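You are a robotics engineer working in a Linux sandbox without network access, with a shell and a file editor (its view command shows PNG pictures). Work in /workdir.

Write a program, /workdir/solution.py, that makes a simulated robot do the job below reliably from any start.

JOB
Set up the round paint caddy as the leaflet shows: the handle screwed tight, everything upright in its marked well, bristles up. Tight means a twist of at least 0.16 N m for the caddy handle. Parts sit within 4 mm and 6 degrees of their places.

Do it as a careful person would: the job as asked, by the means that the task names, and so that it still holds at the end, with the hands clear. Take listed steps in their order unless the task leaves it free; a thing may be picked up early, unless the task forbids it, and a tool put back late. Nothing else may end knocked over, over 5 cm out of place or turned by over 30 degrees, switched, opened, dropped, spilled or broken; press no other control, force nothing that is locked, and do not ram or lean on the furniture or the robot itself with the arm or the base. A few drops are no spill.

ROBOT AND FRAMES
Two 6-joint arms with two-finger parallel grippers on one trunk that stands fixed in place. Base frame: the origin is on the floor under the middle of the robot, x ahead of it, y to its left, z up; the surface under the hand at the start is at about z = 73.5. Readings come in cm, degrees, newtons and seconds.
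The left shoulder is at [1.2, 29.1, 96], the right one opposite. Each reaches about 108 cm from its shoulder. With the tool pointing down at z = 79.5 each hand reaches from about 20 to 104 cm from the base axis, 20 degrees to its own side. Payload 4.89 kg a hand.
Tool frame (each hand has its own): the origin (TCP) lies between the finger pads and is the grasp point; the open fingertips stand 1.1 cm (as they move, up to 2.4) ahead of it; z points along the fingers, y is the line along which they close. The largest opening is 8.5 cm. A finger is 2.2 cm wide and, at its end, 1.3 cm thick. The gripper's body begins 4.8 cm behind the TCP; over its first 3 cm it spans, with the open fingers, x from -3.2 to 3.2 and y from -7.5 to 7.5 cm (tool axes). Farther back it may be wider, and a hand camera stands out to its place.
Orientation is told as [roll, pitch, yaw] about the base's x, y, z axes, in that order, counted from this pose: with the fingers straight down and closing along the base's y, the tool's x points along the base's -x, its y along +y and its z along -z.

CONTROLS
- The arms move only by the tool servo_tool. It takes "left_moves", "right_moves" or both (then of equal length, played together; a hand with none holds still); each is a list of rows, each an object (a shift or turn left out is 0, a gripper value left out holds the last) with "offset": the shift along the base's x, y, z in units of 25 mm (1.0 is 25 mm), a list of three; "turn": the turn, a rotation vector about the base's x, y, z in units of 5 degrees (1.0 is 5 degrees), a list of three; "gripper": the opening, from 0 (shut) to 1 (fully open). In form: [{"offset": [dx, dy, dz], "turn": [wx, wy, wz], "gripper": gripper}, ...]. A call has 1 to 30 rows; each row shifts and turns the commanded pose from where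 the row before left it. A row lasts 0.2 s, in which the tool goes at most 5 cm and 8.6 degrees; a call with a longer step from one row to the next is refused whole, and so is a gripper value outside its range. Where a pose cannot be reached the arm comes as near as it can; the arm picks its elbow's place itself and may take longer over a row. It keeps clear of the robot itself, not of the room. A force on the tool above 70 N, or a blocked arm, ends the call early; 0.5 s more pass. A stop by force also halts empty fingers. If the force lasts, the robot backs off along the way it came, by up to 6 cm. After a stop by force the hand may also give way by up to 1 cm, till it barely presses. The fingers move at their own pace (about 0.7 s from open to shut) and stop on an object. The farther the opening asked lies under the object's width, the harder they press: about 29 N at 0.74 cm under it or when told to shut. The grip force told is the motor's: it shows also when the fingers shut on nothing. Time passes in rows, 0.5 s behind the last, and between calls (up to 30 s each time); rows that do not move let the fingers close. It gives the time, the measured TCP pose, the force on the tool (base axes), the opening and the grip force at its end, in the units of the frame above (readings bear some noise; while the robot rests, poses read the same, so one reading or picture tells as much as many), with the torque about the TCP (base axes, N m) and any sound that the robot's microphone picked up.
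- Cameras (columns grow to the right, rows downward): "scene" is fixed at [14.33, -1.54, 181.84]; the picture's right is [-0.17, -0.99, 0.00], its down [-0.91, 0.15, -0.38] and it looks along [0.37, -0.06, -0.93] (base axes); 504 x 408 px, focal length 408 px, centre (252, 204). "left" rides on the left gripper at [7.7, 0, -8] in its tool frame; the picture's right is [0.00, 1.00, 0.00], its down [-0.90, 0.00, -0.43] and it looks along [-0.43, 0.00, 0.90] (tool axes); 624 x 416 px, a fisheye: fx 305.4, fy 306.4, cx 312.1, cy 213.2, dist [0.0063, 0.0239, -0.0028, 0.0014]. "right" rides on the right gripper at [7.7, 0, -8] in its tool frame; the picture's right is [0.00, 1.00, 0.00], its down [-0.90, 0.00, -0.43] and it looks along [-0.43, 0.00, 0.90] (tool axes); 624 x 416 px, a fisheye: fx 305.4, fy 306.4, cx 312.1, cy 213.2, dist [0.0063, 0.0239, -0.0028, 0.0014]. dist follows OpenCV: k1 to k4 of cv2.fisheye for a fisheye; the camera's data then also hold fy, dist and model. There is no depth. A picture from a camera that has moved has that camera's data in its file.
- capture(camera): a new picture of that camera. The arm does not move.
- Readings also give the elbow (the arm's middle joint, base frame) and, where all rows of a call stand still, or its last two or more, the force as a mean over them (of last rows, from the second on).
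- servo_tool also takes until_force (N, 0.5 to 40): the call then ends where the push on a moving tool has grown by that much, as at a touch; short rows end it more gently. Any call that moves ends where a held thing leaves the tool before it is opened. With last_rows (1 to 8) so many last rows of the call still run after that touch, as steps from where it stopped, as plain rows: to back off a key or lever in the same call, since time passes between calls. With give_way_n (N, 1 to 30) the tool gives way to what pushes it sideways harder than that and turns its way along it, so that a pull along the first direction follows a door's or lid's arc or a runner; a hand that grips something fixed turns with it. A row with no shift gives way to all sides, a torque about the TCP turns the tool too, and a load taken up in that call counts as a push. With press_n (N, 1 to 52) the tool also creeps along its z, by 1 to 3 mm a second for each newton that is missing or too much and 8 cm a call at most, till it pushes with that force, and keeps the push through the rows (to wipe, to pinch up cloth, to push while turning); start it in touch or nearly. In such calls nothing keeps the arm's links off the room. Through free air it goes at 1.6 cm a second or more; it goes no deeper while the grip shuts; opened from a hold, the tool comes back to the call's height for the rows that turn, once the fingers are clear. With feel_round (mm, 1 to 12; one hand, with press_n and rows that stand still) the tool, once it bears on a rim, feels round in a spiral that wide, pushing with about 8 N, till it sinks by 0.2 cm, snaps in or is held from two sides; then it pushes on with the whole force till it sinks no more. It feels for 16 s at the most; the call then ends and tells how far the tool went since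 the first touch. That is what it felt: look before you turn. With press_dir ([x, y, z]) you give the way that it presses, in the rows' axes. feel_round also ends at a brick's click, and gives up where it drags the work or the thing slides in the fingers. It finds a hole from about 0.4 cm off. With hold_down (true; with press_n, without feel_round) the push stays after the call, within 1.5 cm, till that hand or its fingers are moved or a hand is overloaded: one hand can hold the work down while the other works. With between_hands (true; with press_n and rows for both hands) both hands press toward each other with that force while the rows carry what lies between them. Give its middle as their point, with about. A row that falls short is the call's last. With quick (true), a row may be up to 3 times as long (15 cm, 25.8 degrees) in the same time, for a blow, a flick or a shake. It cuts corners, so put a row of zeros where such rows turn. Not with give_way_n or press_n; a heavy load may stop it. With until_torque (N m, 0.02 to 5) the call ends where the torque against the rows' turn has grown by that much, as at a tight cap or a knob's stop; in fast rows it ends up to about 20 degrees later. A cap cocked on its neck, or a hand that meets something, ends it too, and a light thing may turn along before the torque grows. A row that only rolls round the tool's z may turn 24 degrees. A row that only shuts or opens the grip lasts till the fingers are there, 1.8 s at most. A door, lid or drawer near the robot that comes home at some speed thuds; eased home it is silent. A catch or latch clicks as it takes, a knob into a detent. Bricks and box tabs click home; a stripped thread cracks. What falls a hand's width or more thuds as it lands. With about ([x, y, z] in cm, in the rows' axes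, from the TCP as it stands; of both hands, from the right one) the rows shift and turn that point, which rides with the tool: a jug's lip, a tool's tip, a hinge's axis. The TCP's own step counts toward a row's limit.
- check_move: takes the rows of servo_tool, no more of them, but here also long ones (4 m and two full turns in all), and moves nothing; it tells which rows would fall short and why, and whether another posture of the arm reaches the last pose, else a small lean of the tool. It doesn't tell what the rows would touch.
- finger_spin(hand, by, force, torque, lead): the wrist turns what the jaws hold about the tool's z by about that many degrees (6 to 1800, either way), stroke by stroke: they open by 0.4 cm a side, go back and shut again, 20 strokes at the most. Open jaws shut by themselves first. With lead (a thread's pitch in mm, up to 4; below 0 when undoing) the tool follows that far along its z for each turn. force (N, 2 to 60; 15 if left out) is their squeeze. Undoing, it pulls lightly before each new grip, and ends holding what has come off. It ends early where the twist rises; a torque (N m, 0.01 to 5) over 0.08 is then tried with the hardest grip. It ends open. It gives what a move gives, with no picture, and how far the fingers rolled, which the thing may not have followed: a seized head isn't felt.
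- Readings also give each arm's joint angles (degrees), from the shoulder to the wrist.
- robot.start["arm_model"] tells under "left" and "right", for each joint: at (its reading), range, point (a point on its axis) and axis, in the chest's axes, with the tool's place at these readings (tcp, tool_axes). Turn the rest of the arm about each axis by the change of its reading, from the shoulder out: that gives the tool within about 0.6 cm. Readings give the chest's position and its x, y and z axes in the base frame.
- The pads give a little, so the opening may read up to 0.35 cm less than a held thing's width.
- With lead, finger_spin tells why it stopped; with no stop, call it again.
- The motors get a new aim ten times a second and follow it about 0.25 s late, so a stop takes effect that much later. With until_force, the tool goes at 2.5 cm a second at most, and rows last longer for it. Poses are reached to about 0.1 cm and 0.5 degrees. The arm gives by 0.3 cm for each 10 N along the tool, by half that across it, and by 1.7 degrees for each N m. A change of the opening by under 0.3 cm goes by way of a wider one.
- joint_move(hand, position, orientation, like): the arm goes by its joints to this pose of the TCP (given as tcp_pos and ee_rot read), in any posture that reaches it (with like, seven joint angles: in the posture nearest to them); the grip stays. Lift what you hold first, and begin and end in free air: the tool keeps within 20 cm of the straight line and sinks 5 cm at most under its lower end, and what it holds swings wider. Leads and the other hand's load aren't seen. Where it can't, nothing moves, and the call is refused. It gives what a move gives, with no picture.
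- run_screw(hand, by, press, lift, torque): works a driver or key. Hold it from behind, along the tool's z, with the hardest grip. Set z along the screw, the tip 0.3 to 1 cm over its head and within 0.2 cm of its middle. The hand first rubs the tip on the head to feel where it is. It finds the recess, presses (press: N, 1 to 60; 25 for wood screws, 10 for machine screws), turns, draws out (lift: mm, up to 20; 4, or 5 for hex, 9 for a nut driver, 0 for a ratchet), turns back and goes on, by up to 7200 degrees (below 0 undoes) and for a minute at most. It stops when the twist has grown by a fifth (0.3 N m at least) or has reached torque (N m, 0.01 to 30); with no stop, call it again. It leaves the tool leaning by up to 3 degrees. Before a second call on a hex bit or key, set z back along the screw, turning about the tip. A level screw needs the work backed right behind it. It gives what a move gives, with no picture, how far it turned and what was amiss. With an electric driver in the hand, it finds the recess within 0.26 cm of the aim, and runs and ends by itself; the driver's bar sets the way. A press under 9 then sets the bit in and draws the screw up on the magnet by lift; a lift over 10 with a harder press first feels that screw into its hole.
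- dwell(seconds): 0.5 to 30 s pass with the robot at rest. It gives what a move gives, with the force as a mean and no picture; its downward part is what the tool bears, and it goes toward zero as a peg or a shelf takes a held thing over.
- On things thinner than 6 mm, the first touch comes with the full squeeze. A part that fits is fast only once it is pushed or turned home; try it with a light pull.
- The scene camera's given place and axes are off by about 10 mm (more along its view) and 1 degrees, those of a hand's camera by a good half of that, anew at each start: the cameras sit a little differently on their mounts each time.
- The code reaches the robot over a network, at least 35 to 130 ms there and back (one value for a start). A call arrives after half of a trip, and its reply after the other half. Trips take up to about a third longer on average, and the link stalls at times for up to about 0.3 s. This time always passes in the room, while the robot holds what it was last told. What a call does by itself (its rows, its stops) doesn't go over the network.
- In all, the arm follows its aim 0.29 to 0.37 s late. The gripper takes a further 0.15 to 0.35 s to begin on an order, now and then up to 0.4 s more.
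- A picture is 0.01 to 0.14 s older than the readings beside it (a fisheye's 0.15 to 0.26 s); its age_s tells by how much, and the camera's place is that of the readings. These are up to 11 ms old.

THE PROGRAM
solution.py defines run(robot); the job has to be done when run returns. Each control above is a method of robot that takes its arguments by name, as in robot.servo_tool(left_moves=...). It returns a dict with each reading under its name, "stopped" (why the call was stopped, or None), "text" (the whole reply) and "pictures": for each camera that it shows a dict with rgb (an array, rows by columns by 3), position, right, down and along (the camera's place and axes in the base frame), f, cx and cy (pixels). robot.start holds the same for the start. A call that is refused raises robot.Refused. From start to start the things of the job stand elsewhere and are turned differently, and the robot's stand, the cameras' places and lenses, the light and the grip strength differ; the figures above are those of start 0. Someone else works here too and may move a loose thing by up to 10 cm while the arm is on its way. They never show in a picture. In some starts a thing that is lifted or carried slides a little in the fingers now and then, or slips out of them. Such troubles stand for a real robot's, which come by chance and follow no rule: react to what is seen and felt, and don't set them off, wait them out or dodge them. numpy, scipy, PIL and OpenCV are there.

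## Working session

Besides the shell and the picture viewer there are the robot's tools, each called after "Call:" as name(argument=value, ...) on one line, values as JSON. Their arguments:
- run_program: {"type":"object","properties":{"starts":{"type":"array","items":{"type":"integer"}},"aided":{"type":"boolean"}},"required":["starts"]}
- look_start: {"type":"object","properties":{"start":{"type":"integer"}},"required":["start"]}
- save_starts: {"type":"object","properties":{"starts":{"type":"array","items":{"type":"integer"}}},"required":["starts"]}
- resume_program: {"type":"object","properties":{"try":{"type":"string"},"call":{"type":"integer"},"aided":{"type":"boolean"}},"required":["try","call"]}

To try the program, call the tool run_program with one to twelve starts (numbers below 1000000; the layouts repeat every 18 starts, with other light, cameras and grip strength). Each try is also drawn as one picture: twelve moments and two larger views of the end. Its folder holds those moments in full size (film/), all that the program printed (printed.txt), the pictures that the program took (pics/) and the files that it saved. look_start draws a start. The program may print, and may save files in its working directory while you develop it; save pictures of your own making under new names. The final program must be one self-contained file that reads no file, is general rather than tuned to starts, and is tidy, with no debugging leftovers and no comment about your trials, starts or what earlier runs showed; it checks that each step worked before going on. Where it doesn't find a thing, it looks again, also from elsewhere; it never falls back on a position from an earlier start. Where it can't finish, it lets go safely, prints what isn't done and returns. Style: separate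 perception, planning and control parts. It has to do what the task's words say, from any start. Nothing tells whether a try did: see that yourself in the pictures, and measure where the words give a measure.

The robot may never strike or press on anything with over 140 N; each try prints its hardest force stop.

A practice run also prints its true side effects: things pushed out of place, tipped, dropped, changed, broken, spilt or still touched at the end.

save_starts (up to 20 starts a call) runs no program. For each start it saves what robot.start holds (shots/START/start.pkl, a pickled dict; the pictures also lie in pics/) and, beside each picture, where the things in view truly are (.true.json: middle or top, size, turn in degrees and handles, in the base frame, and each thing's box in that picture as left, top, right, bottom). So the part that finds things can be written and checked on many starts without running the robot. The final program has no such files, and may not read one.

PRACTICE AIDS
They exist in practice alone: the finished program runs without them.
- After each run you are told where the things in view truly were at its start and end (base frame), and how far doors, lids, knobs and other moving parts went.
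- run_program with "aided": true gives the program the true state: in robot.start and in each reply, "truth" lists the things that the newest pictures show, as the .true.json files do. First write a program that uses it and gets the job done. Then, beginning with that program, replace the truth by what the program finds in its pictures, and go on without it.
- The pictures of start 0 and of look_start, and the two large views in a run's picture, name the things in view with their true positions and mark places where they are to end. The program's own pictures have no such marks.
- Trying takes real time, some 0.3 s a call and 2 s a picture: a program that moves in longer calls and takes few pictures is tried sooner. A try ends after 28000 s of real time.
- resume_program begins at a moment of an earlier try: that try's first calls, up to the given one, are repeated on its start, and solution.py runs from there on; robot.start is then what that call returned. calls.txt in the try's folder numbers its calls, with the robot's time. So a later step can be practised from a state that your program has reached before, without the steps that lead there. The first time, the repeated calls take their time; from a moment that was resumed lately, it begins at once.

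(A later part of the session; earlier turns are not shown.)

View /workdir/v/a.png

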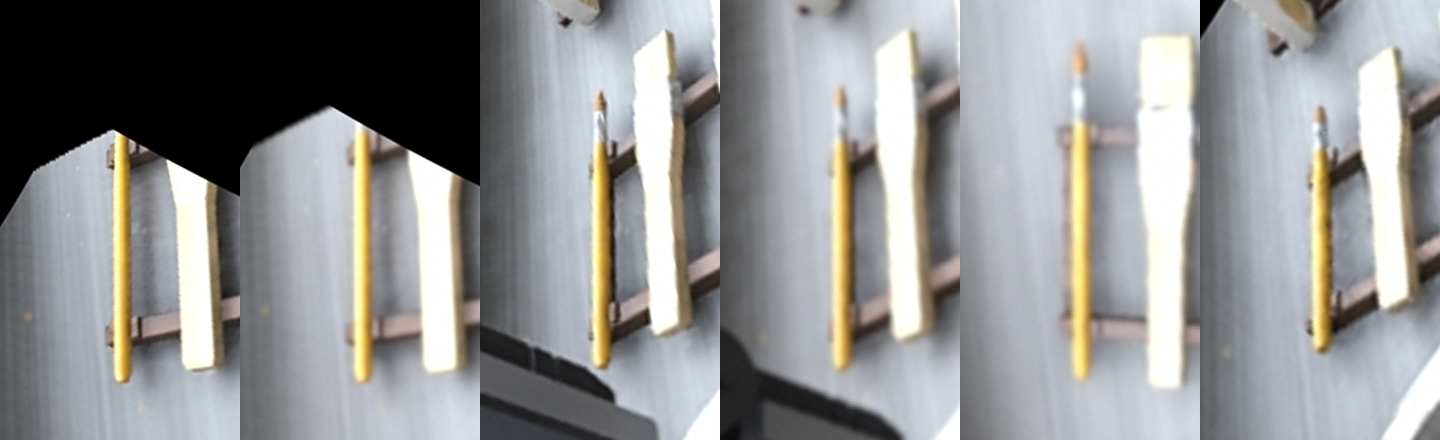

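```bash
cd /workdir && ls && wc -l src/* && cat src/p0_base.py
```

```text
__pycache__
ba.pkl
ba.py
dev.py
exp1.py
exp2.py
exp3.py
exp4.py
lay.py
lib0.py
mont.py
off.py
pics
runs
shots
solution.py
src
start0
t.py
t2.py
v
vz.py
  291 src/p0_base.py
  236 src/p1a_views.py
   44 src/p1b_table.py
  237 src/p1c_parts.py
  176 src/p1d_scene.py
   97 src/p2a_arm.py
   87 src/p3a_robot.py
 1168 total
"""Sets up the round paint caddy as its leaflet shows.

Lengths are in cm, angles in degrees, forces in N; places are in the robot's base frame.
Parts of this file: geometry, dimensions, perception, planning, control, the job.
"""
from dataclasses import dataclass, field
from functools import lru_cache

import cv2
import numpy as np
from scipy import ndimage
from scipy.optimize import least_squares, linear_sum_assignment
from scipy.spatial.transform import Rotation


# ======================================================================================
# Geometry
# ======================================================================================

X, Y, Z = np.eye(3)
FINGERS_DOWN = np.diag([-1.0, 1.0, -1.0])
HANDS = ("left", "right")
SIDE = {"left": 1.0, "right": -1.0}
OTHER = {"left": "right", "right": "left"}


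class Trouble(Exception):
    """A step did not work."""


def unit(v):
    return v / (np.linalg.norm(v, axis=-1, keepdims=True) + 1e-12)


def heading(angle):
    """The level unit vector(s) at an angle from the x axis."""
    a = np.radians(angle)
    return np.stack([np.cos(a), np.sin(a), np.zeros_like(a)], axis=-1)


def bearing(v):
    return float(np.degrees(np.arctan2(v[1], v[0])))


def wrapped(angle):
    return (angle + 180.0) % 360.0 - 180.0


def angle_between(a, b):
    return float(np.degrees(np.arccos(np.clip(unit(a) @ unit(b), -1.0, 1.0))))


def turn(rotation_vector):
    return Rotation.from_rotvec(rotation_vector, degrees=True).as_matrix()


def turn_vector(matrix):
    return Rotation.from_matrix(matrix).as_rotvec(degrees=True)


def turn_onto(a, b):
    """The shortest rotation that takes direction a to direction b."""
    return turn(unit(np.cross(a, b)) * angle_between(a, b))


def axes_from(z, y):
    """Axes with this z, and a y as near to the given one as can be."""
    z = unit(z)
    x = unit(np.cross(y, z))
    return np.column_stack([x, np.cross(z, x), z])


def tool_axes(yaw, lean=0.0):
    """Fingers down; with a lean above 0 the wrist leans to the camera's side."""
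    return turn(Z * yaw) @ turn(-Y * lean) @ FINGERS_DOWN


class Pose:
    """A place and axes. pose @ pose composes; pose @ points maps points out of the frame."""

    def __init__(self, place=(0.0, 0.0, 0.0), axes=None):
        self.place = np.array(place, float)
        self.axes = np.eye(3) if axes is None else np.array(axes, float)

    x = property(lambda self: self.axes[:, 0])
    y = property(lambda self: self.axes[:, 1])
    z = property(lambda self: self.axes[:, 2])

    def __matmul__(self, other):
        if isinstance(other, Pose):
            return Pose(self @ other.place, self.axes @ other.axes)
        return np.asarray(other, float) @ self.axes.T + self.place

    def inverse(self):
        return Pose(-self.place @ self.axes, self.axes.T)

    def shifted(self, shift):
        return Pose(self.place + shift, self.axes)

    def at_height(self, z):
        return self.shifted(Z * (z - self.place[2]))


@dataclass
class Solid:
    """A box with these half sizes or, if round, a cylinder along the z of its pose."""
    pose: Pose
    half: tuple
    round: bool = False

    def distance(self, points):
        q = np.abs((points - self.pose.place) @ self.pose.axes)
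        if self.round:
            q = np.stack([np.hypot(q[..., 0], q[..., 1]), q[..., 2]], axis=-1) - self.half[1:]
        else:
            q = q - self.half
        return np.linalg.norm(np.maximum(q, 0.0), axis=-1) + np.minimum(q.max(axis=-1), 0.0)

    def surface(self, step):
        """Points on the surface, about a step apart."""
        ticks = [np.linspace(-h, h, int(np.ceil(2 * h / step)) + 1) for h in self.half]
        if self.round:
            ring = heading(np.linspace(0, 360, max(6, int(6.3 * self.half[0] / step)), endpoint=False)) * self.half[0]
            ends = [ring * share + Z * z for share in (0.0, 0.5) for z in (-self.half[2], self.half[2])]
            return self.pose @ np.unique(np.vstack([ring + Z * z for z in ticks[2]] + ends), axis=0)
        grid = np.stack(np.meshgrid(*ticks), axis=-1).reshape(-1, 3)
        return self.pose @ grid[np.isclose(np.abs(grid), self.half).any(axis=1)]

    def moved(self, pose):
        return Solid(pose @ self.pose, self.half, self.round)


def box(low, high):
    low, high = np.array(low, float), np.array(high, float)
    return Solid(Pose((low + high) / 2), tuple(np.abs(high - low) / 2))


def rod(start, end, radius):
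    start, end = np.array(start, float), np.array(end, float)
    along = end - start
    axes = axes_from(along, np.eye(3)[np.argmin(np.abs(along))])
    return Solid(Pose((start + end) / 2, axes), (radius, radius, np.linalg.norm(along) / 2), True)


# ======================================================================================
# Dimensions of the kit, the workplace and the robot
# ======================================================================================

TABLE_Z = 73.5
CADDY_RADIUS, CADDY_HEIGHT, STUD_HEIGHT = 13.2, 4.4, 1.3
CADDY_TOP = TABLE_Z + CADDY_HEIGHT
WELL_CIRCLE = 9.4
WELL_DEPTH = 3.2
SLOT_HALF = (0.44, 0.84)            # along the caddy's radius, and across it
TIGHT_TORQUE = 0.16
REST_HEIGHT, RAILS = 1.2, (2.8, 11.9)      # the rails' places along the brushes on them


@dataclass(frozen=True)
class Part:
    """A part of the kit. Its frame has the origin in its foot and z up along it as it stands;
    a flat brush is wide along its y."""
    name: str
    kind: str
    well_angle: float               # where its well lies on the caddy; None for the stud
    well_radius: float              # None for a slot
    profile: tuple                  # (half width, z, colour of the band that ends there), from the foot up

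    height = property(lambda self: self.profile[-1][1])
    radius = property(lambda self: max(ring[0] for ring in self.profile))
    flat = property(lambda self: self.kind.endswith("chip brush"))
    is_brush = property(lambda self: self.kind.endswith("brush"))

    def half_width(self, z):
        return np.interp(z, [ring[1] for ring in self.profile], [ring[0] for ring in self.profile])

    def half_depth(self, z):
        return np.minimum(self.half_width(z), BRUSH_HALF_THICK) if self.flat else self.half_width(z)

    def colour_at(self, z):
        return next(colour for _, top, colour in self.profile if top >= z)

    @lru_cache(maxsize=None)
    def solids(self):
        bands = [(max(a[0], b[0]), a[1], b[1]) for a, b in zip(self.profile, self.profile[1:]) if b[1] > a[1]]
        merged = bands[:1]
        for r, low, high in bands[1:]:
            if abs(r - merged[-1][0]) < 0.3 or merged[-1][2] - merged[-1][1] < 0.4:
                merged[-1] = (max(r, merged[-1][0]), merged[-1][1], high)
            else:
                merged.append((r, low, high))
        if self.flat:
            return [box((-BRUSH_HALF_THICK, -r, low), (BRUSH_HALF_THICK, r, high)) for r, low, high in merged]
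        return [rod(Z * low, Z * high, r) for r, low, high in merged]


def bands(colour, *rings):
    return tuple((half_width, z, colour) for half_width, z in rings)


def metallic(colour):
    return (bands(colour, (1.55, 0.0), (1.68, 0.2), (1.68, 7.2), (1.35, 7.8))
            + bands("orange", (1.36, 10.1), (1.28, 10.2)))


def glitter(colour):
    return (bands(colour, (1.55, 0.0), (1.68, 0.2), (1.68, 7.4), (1.36, 8.0))
            + bands("green", (1.36, 10.1), (1.3, 10.2), (0.45, 10.21), (0.22, 11.6)))


def chip_brush(half_width):
    return (bands("wood", (0.7, 0.0), (0.8, 0.2), (0.8, 7.4), (half_width, 9.9), (half_width, 10.9))
            + bands("steel", (half_width, 13.3)) + bands("wood", (half_width, 16.8)))


BRUSH_HALF_THICK = 0.42
HANDLE = Part("caddy handle", "handle", None, None,
              bands("brass", (1.62, 0.0), (1.66, 0.5), (0.8, 1.8), (0.73, 8.0), (1.76, 9.2), (1.76, 10.5), (1.2, 11.2)))
VESSELS = (
    Part("mixing beaker", "beaker", 42.0, 2.55, bands("blue", (2.3, 0.0), (2.42, 0.25), (2.47, 5.3), (2.35, 5.6))),
    Part("flake pot", "pot", 5.0, 2.28, bands("silver", (2.05, 0.0), (2.18, 0.3), (2.18, 2.5))
         + bands("pearl", (2.2, 4.5), (2.06, 5.2)) + bands("black", (2.06, 6.5), (1.98, 6.6))),
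    Part("base coat jar", "jar", 172.0, 2.88, bands("pearl", (2.62, 0.0), (2.82, 0.35), (2.82, 5.2), (2.68, 6.0))
         + bands("clay", (2.68, 7.3), (2.6, 7.4))),
    Part("gold glitter", "glitter", 239.0, 1.81, glitter("gold")),
    Part("silver glitter", "glitter", 208.0, 1.81, glitter("silver")),
    Part("pearl metallic", "metallic", 332.0, 1.81, metallic("pearl")),
    Part("gold metallic", "metallic", 301.0, 1.81, metallic("gold")),
    Part("silver metallic", "metallic", 270.0, 1.81, metallic("silver")),
)
BRUSHES = (
    Part("wide brush", "wide chip brush", 133.0, None, chip_brush(2.55)),
    Part("narrow brush", "narrow chip brush", 99.0, None, chip_brush(1.3)),
    Part("fine brush", "round brush", 74.0, 0.45, bands("amber", (0.28, 0.0), (0.4, 1.5), (0.4, 12.7))
         + bands("steel", (0.3, 15.0)) + bands("amber", (0.25, 15.8), (0.05, 16.8))),
)
PARTS = (HANDLE,) + VESSELS + BRUSHES    # in the order of the leaflet's steps


def seat_of(part):
    """The pose in which a part sits, in the caddy's frame (origin in the middle of its top)."""
    if part is HANDLE:
        return Pose()
    return Pose(heading(part.well_angle) * WELL_CIRCLE - Z * WELL_DEPTH, turn(Z * part.well_angle))


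def furniture(corner):
    """The fixed surroundings, given the table's front left corner."""
    lean = turn(Y * 30.0)
    leaflet = Solid(Pose(np.array([23.1, -23.6, 0.0]) + lean @ (1.0, 0.0, 15.5), lean), (1.0, 22.5, 15.5))
    return [solid.moved(corner) for solid in (
        box((0.0, 0.0, -4.0), (46.0, -200.0, 0.0)),                 # table
        box((45.5, 30.0, 0.0), (60.0, -200.0, 120.0)),              # wall
        box((38.7, -43.0, 11.6), (50.0, -200.0, 14.5)),             # window sill
        leaflet,
        box((28.1, -104.6, 0.0), (30.1, -120.2, 12.0)),             # framed picture
        box((25.4, -108.2, 0.0), (32.8, -116.6, 3.2)),              # its holder
        box((5.0, -109.0, 0.0), (24.0, -135.0, 2.0)),               # easel parts
        box((23.0, -124.0, 0.0), (46.0, -175.0, 27.0)),             # easel leaflet
    )]


FULL_OPENING = 8.5
CAMERA_IN_TOOL = Pose((7.7, 0.0, -8.0), axes_from(np.array([-0.43, 0.0, 0.9]), np.array([-0.9, 0.0, -0.43])))
BASE_AXIS = np.array([6.0, 42.0, 96.0])     # of the left arm, at the shoulder's height
UPPER_ARM, FOREARM, WRIST_OFFSET, WRIST_LINK, TOOL_LENGTH = 42.5, 39.2, 13.4, 10.0, 24.2


def fingertip_reach(opening):
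    """How far the fingertips stand ahead of the TCP; they advance as the hand shuts."""
    return 1.1 + 0.94 * (np.sqrt(5.715 ** 2 - (opening / 2 - 0.5) ** 2) - 4.31)


def finger_solids(opening):
    tip, inner = fingertip_reach(opening), opening / 2
    return [solid for s in (-1, 1) for solid in (
        box((-1.1, s * inner, tip - 3.8), (1.1, s * (inner + 1.35), tip)),
        box((-1.4, s * inner, tip - 6.0), (1.4, s * (inner + 2.0), tip - 3.0)),
        box((-1.95, s * 0.9, -6.5), (1.95, s * (inner + 1.0), tip - 4.6)),
        box((-1.4, s * inner, -6.5), (1.4, s * (inner + 3.2), tip - 4.4)))]


def hand_solids(opening):
    """The gripper with its camera, in the tool's frame."""
    knuckles = max(6.4, opening / 2 + 3.3)
    return finger_solids(opening) + [
        box((-3.2, -3.7, -7.8), (3.2, 3.7, -4.8)),
        box((-1.6, -knuckles, -9.6), (1.6, knuckles, -4.8)),
        rod(-7.8 * Z, -TOOL_LENGTH * Z, 4.2),
        box((3.0, -1.2, -13.5), (8.0, 1.2, -9.5)),
        box((-2.3, -2.3, -3.6), (2.3, 2.3, 0.2)).moved(CAMERA_IN_TOOL)]
```

```bash
cd /workdir && cat src/p1a_views.py src/p1b_table.py
```

```text
# ======================================================================================
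# Perception: pictures
# ======================================================================================

COLOURS = {                         # hue, its spread, least saturation, least brightness
    "orange": (-22.0, 24.0, 0.17, -2.0),
    "clay": (-25.0, 24.0, 0.10, -2.0),
    "green": (188.0, 22.0, 0.10, -2.0),
    "blue": (150.0, 16.0, 0.15, -2.0),
    "brass": (-74.0, 18.0, 0.14, -1.0),
    "gold": (-76.0, 16.0, 0.22, -2.0),
    "amber": (-70.0, 14.0, 0.30, -1.0),
    "wood": (-76.0, 26.0, 0.07, -0.2),
}


def ramp(value, low, high):
    return np.clip((value - low) / (high - low), 0.0, 1.0)


def colour_match(colour, logarithms):
    """How well colours (logarithms, 0 for the table top) match a named one, from 0 to 1."""
    red, blue = logarithms[..., 0] - logarithms[..., 1], logarithms[..., 2] - logarithms[..., 1]
    saturation, brightness = np.hypot(red, blue), logarithms.mean(axis=-1)
    if colour not in COLOURS:
        dark = ramp(brightness, -0.2, -0.55)
        return ramp(saturation, 0.3, 0.2) * {"black": dark, "silver": 1.0}.get(colour, 1.0 - dark)
    hue, spread, least_saturation, least_brightness = COLOURS[colour]
    off_hue = np.abs(wrapped(np.degrees(np.arctan2(blue, red)) - hue))
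    match = ramp(off_hue, spread + 8.0, spread - 4.0) * ramp(saturation / least_saturation, 0.6, 1.3)
    if colour == "wood":                # pale wood may be overexposed
        match = np.maximum(match, ramp(brightness, 0.15, 0.3) * ramp(saturation, 0.2, 0.1))
    return match * ramp(brightness, least_brightness - 0.2, least_brightness + 0.1)


class View:
    """A hand camera's picture. `mount` is the hand's shared estimate of how its camera really sits."""

    def __init__(self, picture, hand, tool, opening, mount, other_hand=()):
        self.hand, self.tool, self.opening, self.mount, self.other_hand = hand, tool, opening, mount, other_hand
        self.rgb = np.asarray(picture["rgb"], np.float32)
        self.nominal = Pose(picture["position"], np.column_stack([picture[k] for k in ("right", "down", "along")]))
        self.focal = np.array([picture["f"], picture["fy"]])
        self.centre = np.array([picture["cx"], picture["cy"]])
        self.distortion = np.asarray(picture["dist"])
        self.clear = self.unblocked()
        self.balance(np.full(3, np.median(self.rgb[self.clear > 0])))

    def balance(self, table_colour):
        self.gain, self.maps = 1.0 / np.maximum(table_colour, 1.0).astype(np.float32), {}

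    def camera(self, mount=None):
        mount = self.mount if mount is None else mount
        return self.nominal @ Pose(mount[:3], turn(mount[3:6]))

    def project(self, points, mount=None):
        """The pixels (column, row) at which points are seen."""
        camera = self.camera(mount)
        q = (np.asarray(points) - camera.place) @ camera.axes
        off_axis = np.hypot(q[..., 0], q[..., 1]) + 1e-9
        angle = np.minimum(np.arctan2(off_axis, q[..., 2]), 1.5)
        radius = angle * np.polyval(np.r_[self.distortion[::-1], 1.0], angle ** 2)
        return self.centre + self.focal * q[..., :2] * (radius / off_axis)[..., None]

    def unblocked(self):
        """The pixels that show the room, not the fingers or the lens's dark corners."""
        rows, columns = np.indices(self.rgb.shape[:2])
        clear = (np.hypot(columns - self.centre[0], rows - self.centre[1]) < 335).astype(np.uint8)
        for solid in finger_solids(self.opening):
            pixels = self.project(self.tool @ solid.surface(1.0))
            cv2.fillConvexPoly(clear, cv2.convexHull(pixels.astype(np.int32)), 0)
        return cv2.erode(clear, np.ones((7, 7), np.uint8), borderValue=0).astype(np.float32)

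    def read(self, image, pixels):
        """An image's values at pixels, given in an array of any shape."""
        flat = pixels.reshape(-1, 2).astype(np.float32)
        block = np.pad(flat, ((0, 256 - len(flat) % 256), (0, 0))).reshape(-1, 256, 2)
        values = cv2.remap(image, block, None, cv2.INTER_LINEAR)
        return values.reshape((-1,) + image.shape[2:])[:len(flat)].reshape(pixels.shape[:-1] + image.shape[2:])

    def shows(self, pixels):
        return self.read(self.clear, pixels) > 0.99

    def colours(self, pixels):
        """Colours on a scale on which the table top is (1, 1, 1)."""
        return self.read(self.rgb, pixels) * self.gain

    def logarithm(self, blur):
        return np.log(cv2.GaussianBlur(self.rgb, (0, 0), blur) * self.gain + 0.05)

    def likeness(self, colour, pixels):
        """How well pixels match a named colour, from 0 to 1."""
        if colour not in self.maps:
            self.maps[colour] = colour_match(colour, self.logarithm(0.6)).astype(np.float32)
        return self.read(self.maps[colour], pixels)

    def edginess(self, pixels, normals, blur):
        """How clear an edge with these normals lies at the pixels, from 0 to 1."""
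        if blur not in self.maps:
            dx, dy = (cv2.Sobel(self.logarithm(blur), cv2.CV_32F, *order, scale=blur / 8) for order in ((1, 0), (0, 1)))
            self.maps[blur] = np.dstack([(dx * dx - dy * dy).sum(axis=-1), (2 * dx * dy).sum(axis=-1)])
            self.maps[blur] *= self.clear[..., None]
        doubled = np.stack([normals[..., 0] ** 2 - normals[..., 1] ** 2, 2 * normals[..., 0] * normals[..., 1]], -1)
        strength = np.sqrt(np.maximum((self.read(self.maps[blur], pixels) * doubled).sum(axis=-1), 0.0))
        return strength / (strength + 0.06)


def level_grid(low, high, step, z):
    """Points of a level plane, indexed by x and y."""
    xs, ys = np.meshgrid(np.arange(low[0], high[0], step), np.arange(low[1], high[1], step), indexing="ij")
    return np.stack([xs, ys, np.full_like(xs, z)], axis=-1)


def hidden(view, points, blockers):
    """Which points the camera sees only through, or close past, one of the solids."""
    result, eye = np.zeros(len(points), bool), view.camera().place
    rays = unit(eye - points)
    for solid in blockers:
        to_solid, size = solid.pose.place - points, np.linalg.norm(solid.half) + 0.4
        near = (np.linalg.norm(np.cross(to_solid, rays), axis=1) < size) & ((to_solid * rays).sum(axis=1) > -size)
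        if near.any():
            sight = points[near, None] + rays[near, None] * np.arange(0.5, 24.0, 0.7)[:, None]
            result[near] |= solid.distance(sight).min(axis=1) < 0.3
    return result


def pixel_normals(view, points, outward, tangents):
    """The pixels of points on an outline, and the outline's outward normals in the picture."""
    pixels = view.project(points)
    along = view.project(points + 0.01 * tangents) - pixels
    normals = unit(np.stack([along[:, 1], -along[:, 0]], axis=-1))
    flip = np.sign(((view.project(points + 0.01 * outward) - pixels) * normals).sum(axis=1))
    return pixels, normals * flip[:, None]


def find_edges(view, pixels, normals, reach, rise):
    """Looks along the normals for the strongest edges. `rise` turns colour profiles and their slopes
    into edge strengths. Gives the edges' pixels and strengths (0 where there is none to see)."""
    steps = np.arange(-reach - 2.0, reach + 2.01, 0.25)
    path = pixels[:, None] + steps[None, :, None] * normals[:, None]
    profiles = view.colours(path)
    slopes = 4.0 * ndimage.gaussian_filter1d(profiles, 3.0, axis=1, order=1)
    strength = rise(profiles, slopes) * view.shows(path)
    best = 8 + np.argmax(strength[:, 8:-8], axis=1)
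    before, peak, after = (strength[np.arange(len(best)), best + k] for k in (-1, 0, 1))
    is_peak = (peak >= before) & (peak >= after) & (before > 0) & (after > 0)
    fraction = np.clip(0.5 * (before - after) / np.minimum(before - 2 * peak + after, -1e-9), -0.5, 0.5)
    return pixels + normals * (steps[best] + 0.25 * fraction)[:, None], peak * is_peak


# ======================================================================================
# Perception: the caddy, and the cameras' mounts
# ======================================================================================

def caddy_pose(x, y, yaw, z=CADDY_TOP):
    return Pose((x, y, z), turn(Z * yaw))


def caddy_outline(wells):
    """Points on the caddy's rim and on the rims of these parts' wells, with normals into the wood."""
    ring = heading(np.arange(0, 360, 6.0))
    points, normals = [ring * CADDY_RADIUS], [-ring]
    for part in wells:
        mouth = seat_of(part).at_height(0.0)
        if part.well_radius:
            out = ring[::5 if part.is_brush else 2]
            rim = out * part.well_radius
        else:
            sides = [(X, 0.7 * k * SLOT_HALF[1] * Y + SLOT_HALF[0] * X) for k in np.linspace(-1, 1, 5)]
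            sides += [(Y, 0.3 * k * SLOT_HALF[0] * X + SLOT_HALF[1] * Y) for k in (-1, 0, 1)]
            out, rim = (np.vstack([column, -column]) for column in np.transpose(sides, (1, 0, 2)))
        points.append(mouth @ rim)
        normals.append(out @ mouth.axes.T)
    return np.vstack(points), np.vstack(normals)


def spot_caddy(views, low, high):
    """The caddy's rough pose: its pattern of dark wells in a pale disc is sought in all turns.
    Gives the pose and the match (up to 1)."""
    step, margin = 0.4, 14.4
    grid = level_grid(np.subtract(low, margin), np.add(high, margin), step, CADDY_TOP)
    local = level_grid((-margin, -margin), (margin + 0.1, margin + 0.1), step, 0.0)
    best = (-1.0, None)
    for view in views:
        pixels = view.project(grid)
        grey, seen = view.colours(pixels).mean(axis=-1), view.shows(pixels)
        grey = np.where(seen, grey, np.percentile(grey[seen], 70) if seen.any() else 0.0).astype(np.float32)
        detail = grey - cv2.GaussianBlur(grey, (0, 0), 8.0)
        for yaw in range(0, 360, 5):
            pattern = (np.linalg.norm(local, axis=-1) < CADDY_RADIUS) * 0.5 + 0.5
            for part in VESSELS:
                mouth = heading(part.well_angle + yaw) * WELL_CIRCLE
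                pattern[np.linalg.norm(local - mouth, axis=-1) < part.well_radius] = 0.1
            pattern = (pattern - cv2.GaussianBlur(pattern, (0, 0), 8.0)).astype(np.float32)
            match = cv2.matchTemplate(detail, pattern, cv2.TM_CCOEFF_NORMED)
            i, j = np.unravel_index(np.argmax(match), match.shape)
            if match[i, j] > best[0]:
                best = (float(match[i, j]), caddy_pose(*(grid[i, j, :2] + margin), yaw))
    return best[1], best[0]


def fit_caddy(views, caddy, wells=PARTS[1:], calibrate=(), reaches=(8, 4, 2, 2), blockers=()):
    """Fits the caddy's outline to the pictures, and with it the mounts of the hands in `calibrate`.
    Gives the pose and the share of the outline in sight that fits to a pixel."""
    outline, into_wood = caddy_outline(wells)
    mounts = {view.hand: view.mount for view in views}
    start = np.r_[caddy.place[:2], bearing(caddy.x)]
    values = np.concatenate([start] + [mounts[hand] for hand in calibrate])
    prior = np.r_[0.01, 0.01, 0.01, np.full(len(values) - 3, 0.3)]
    origin = np.r_[start, np.zeros(len(values) - 3)]

    def mount_of(view, v):
        return v[3 + 6 * calibrate.index(view.hand):][:6] if view.hand in calibrate else view.mount

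    def misfit(v):
        points = caddy_pose(*v[:3]) @ outline
        return np.concatenate([((view.project(points[used], mount_of(view, v)) - edges) * normals).sum(axis=1)
                               for view, used, edges, normals in found] + [(v - origin) * prior])

    for reach in reaches:
        pose, found, in_sight = caddy_pose(*values[:3]), [], 0
        points, outward = pose @ outline, into_wood @ pose.axes.T
        for view in views:
            pixels, normals = pixel_normals(view, points, outward, np.cross(Z, outward))
            edges, strength = find_edges(view, pixels, normals, reach, lambda _, slopes: slopes.mean(axis=-1))
            visible = view.shows(pixels) & ~hidden(view, points, blockers)
            used = visible & (strength > 0.06)
            found.append((view, used, edges[used], normals[used]))
            in_sight += visible.sum()
        values = least_squares(misfit, values, loss="cauchy", f_scale=0.2 * reach, max_nfev=12).x
        for index, hand in enumerate(calibrate):
            mounts[hand][:] = values[3 + 6 * index:][:6]
    fitting = (np.abs(misfit(values)[:-len(values)]) < 1.0).sum()
    return caddy_pose(*values[:3]), fitting / max(in_sight, 60)


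# ======================================================================================
# Perception: the table
# ======================================================================================

def find_corner(views, caddy):
    """The table's front left corner: where its grey top ends against the brown floor.
    Gives the corner and the weaker of the two edges' contrasts."""
    step = 0.25
    grid = level_grid(caddy.place[:2] - (42.0, 30.0), caddy.place[:2] + (8.0, 85.0), step, TABLE_Z)
    browns = []
    for view in views:
        pixels = view.project(grid)
        colours = np.log(view.read(view.rgb, pixels) + 4.0)
        brown, seen = colours[..., 0] - colours[..., 2], view.shows(pixels)
        browns.append(np.where(seen, brown, np.nan))

    def edge(window, axis, sign):
        slopes = np.concatenate([np.diff(brown[window], axis=axis) for brown in browns], axis=1 - axis)
        seen = np.isfinite(slopes).sum(axis=1 - axis)
        mean = np.nansum(np.clip(sign * slopes, -0.15, 0.15), axis=1 - axis) / np.maximum(seen, 30)
        contrast = ndimage.uniform_filter1d(mean, 5) * 5
        return int(np.argmax(contrast)), float(contrast.max())

    front, front_contrast = edge(np.s_[:120, :300], 0, -1.0)
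    left, left_contrast = edge(np.s_[front + 6:front + 70, 280:], 1, 1.0)
    return Pose(grid[front, 280 + left] + (step / 2, step / 2, 0.0)), min(front_contrast, left_contrast)


def table_points(corner, caddy, step):
    """Points of the table's top that the furniture and the caddy leave bare."""
    points = corner @ level_grid((1.5, -105.0), (37.0, -1.5), step, 0.0).reshape(-1, 3)
    local = points - corner.place
    bare = (local[:, 0] < 22.5) | (local[:, 1] < -48.0)
    return points[bare & (np.linalg.norm((points - caddy.place)[:, :2], axis=1) > CADDY_RADIUS + 2.0)]


def table_colour(view, points, blockers):
    """The colour in which the view shows the table at these points, or None if it shows too little of it."""
    pixels = view.project(points)
    seen = view.shows(pixels) & (np.linalg.norm(points - view.camera().place, axis=1) < 65.0)
    seen[seen] = ~hidden(view, points[seen], blockers)
    return np.median(view.read(view.rgb, pixels[seen]), axis=0) if seen.sum() >= 25 else None
```

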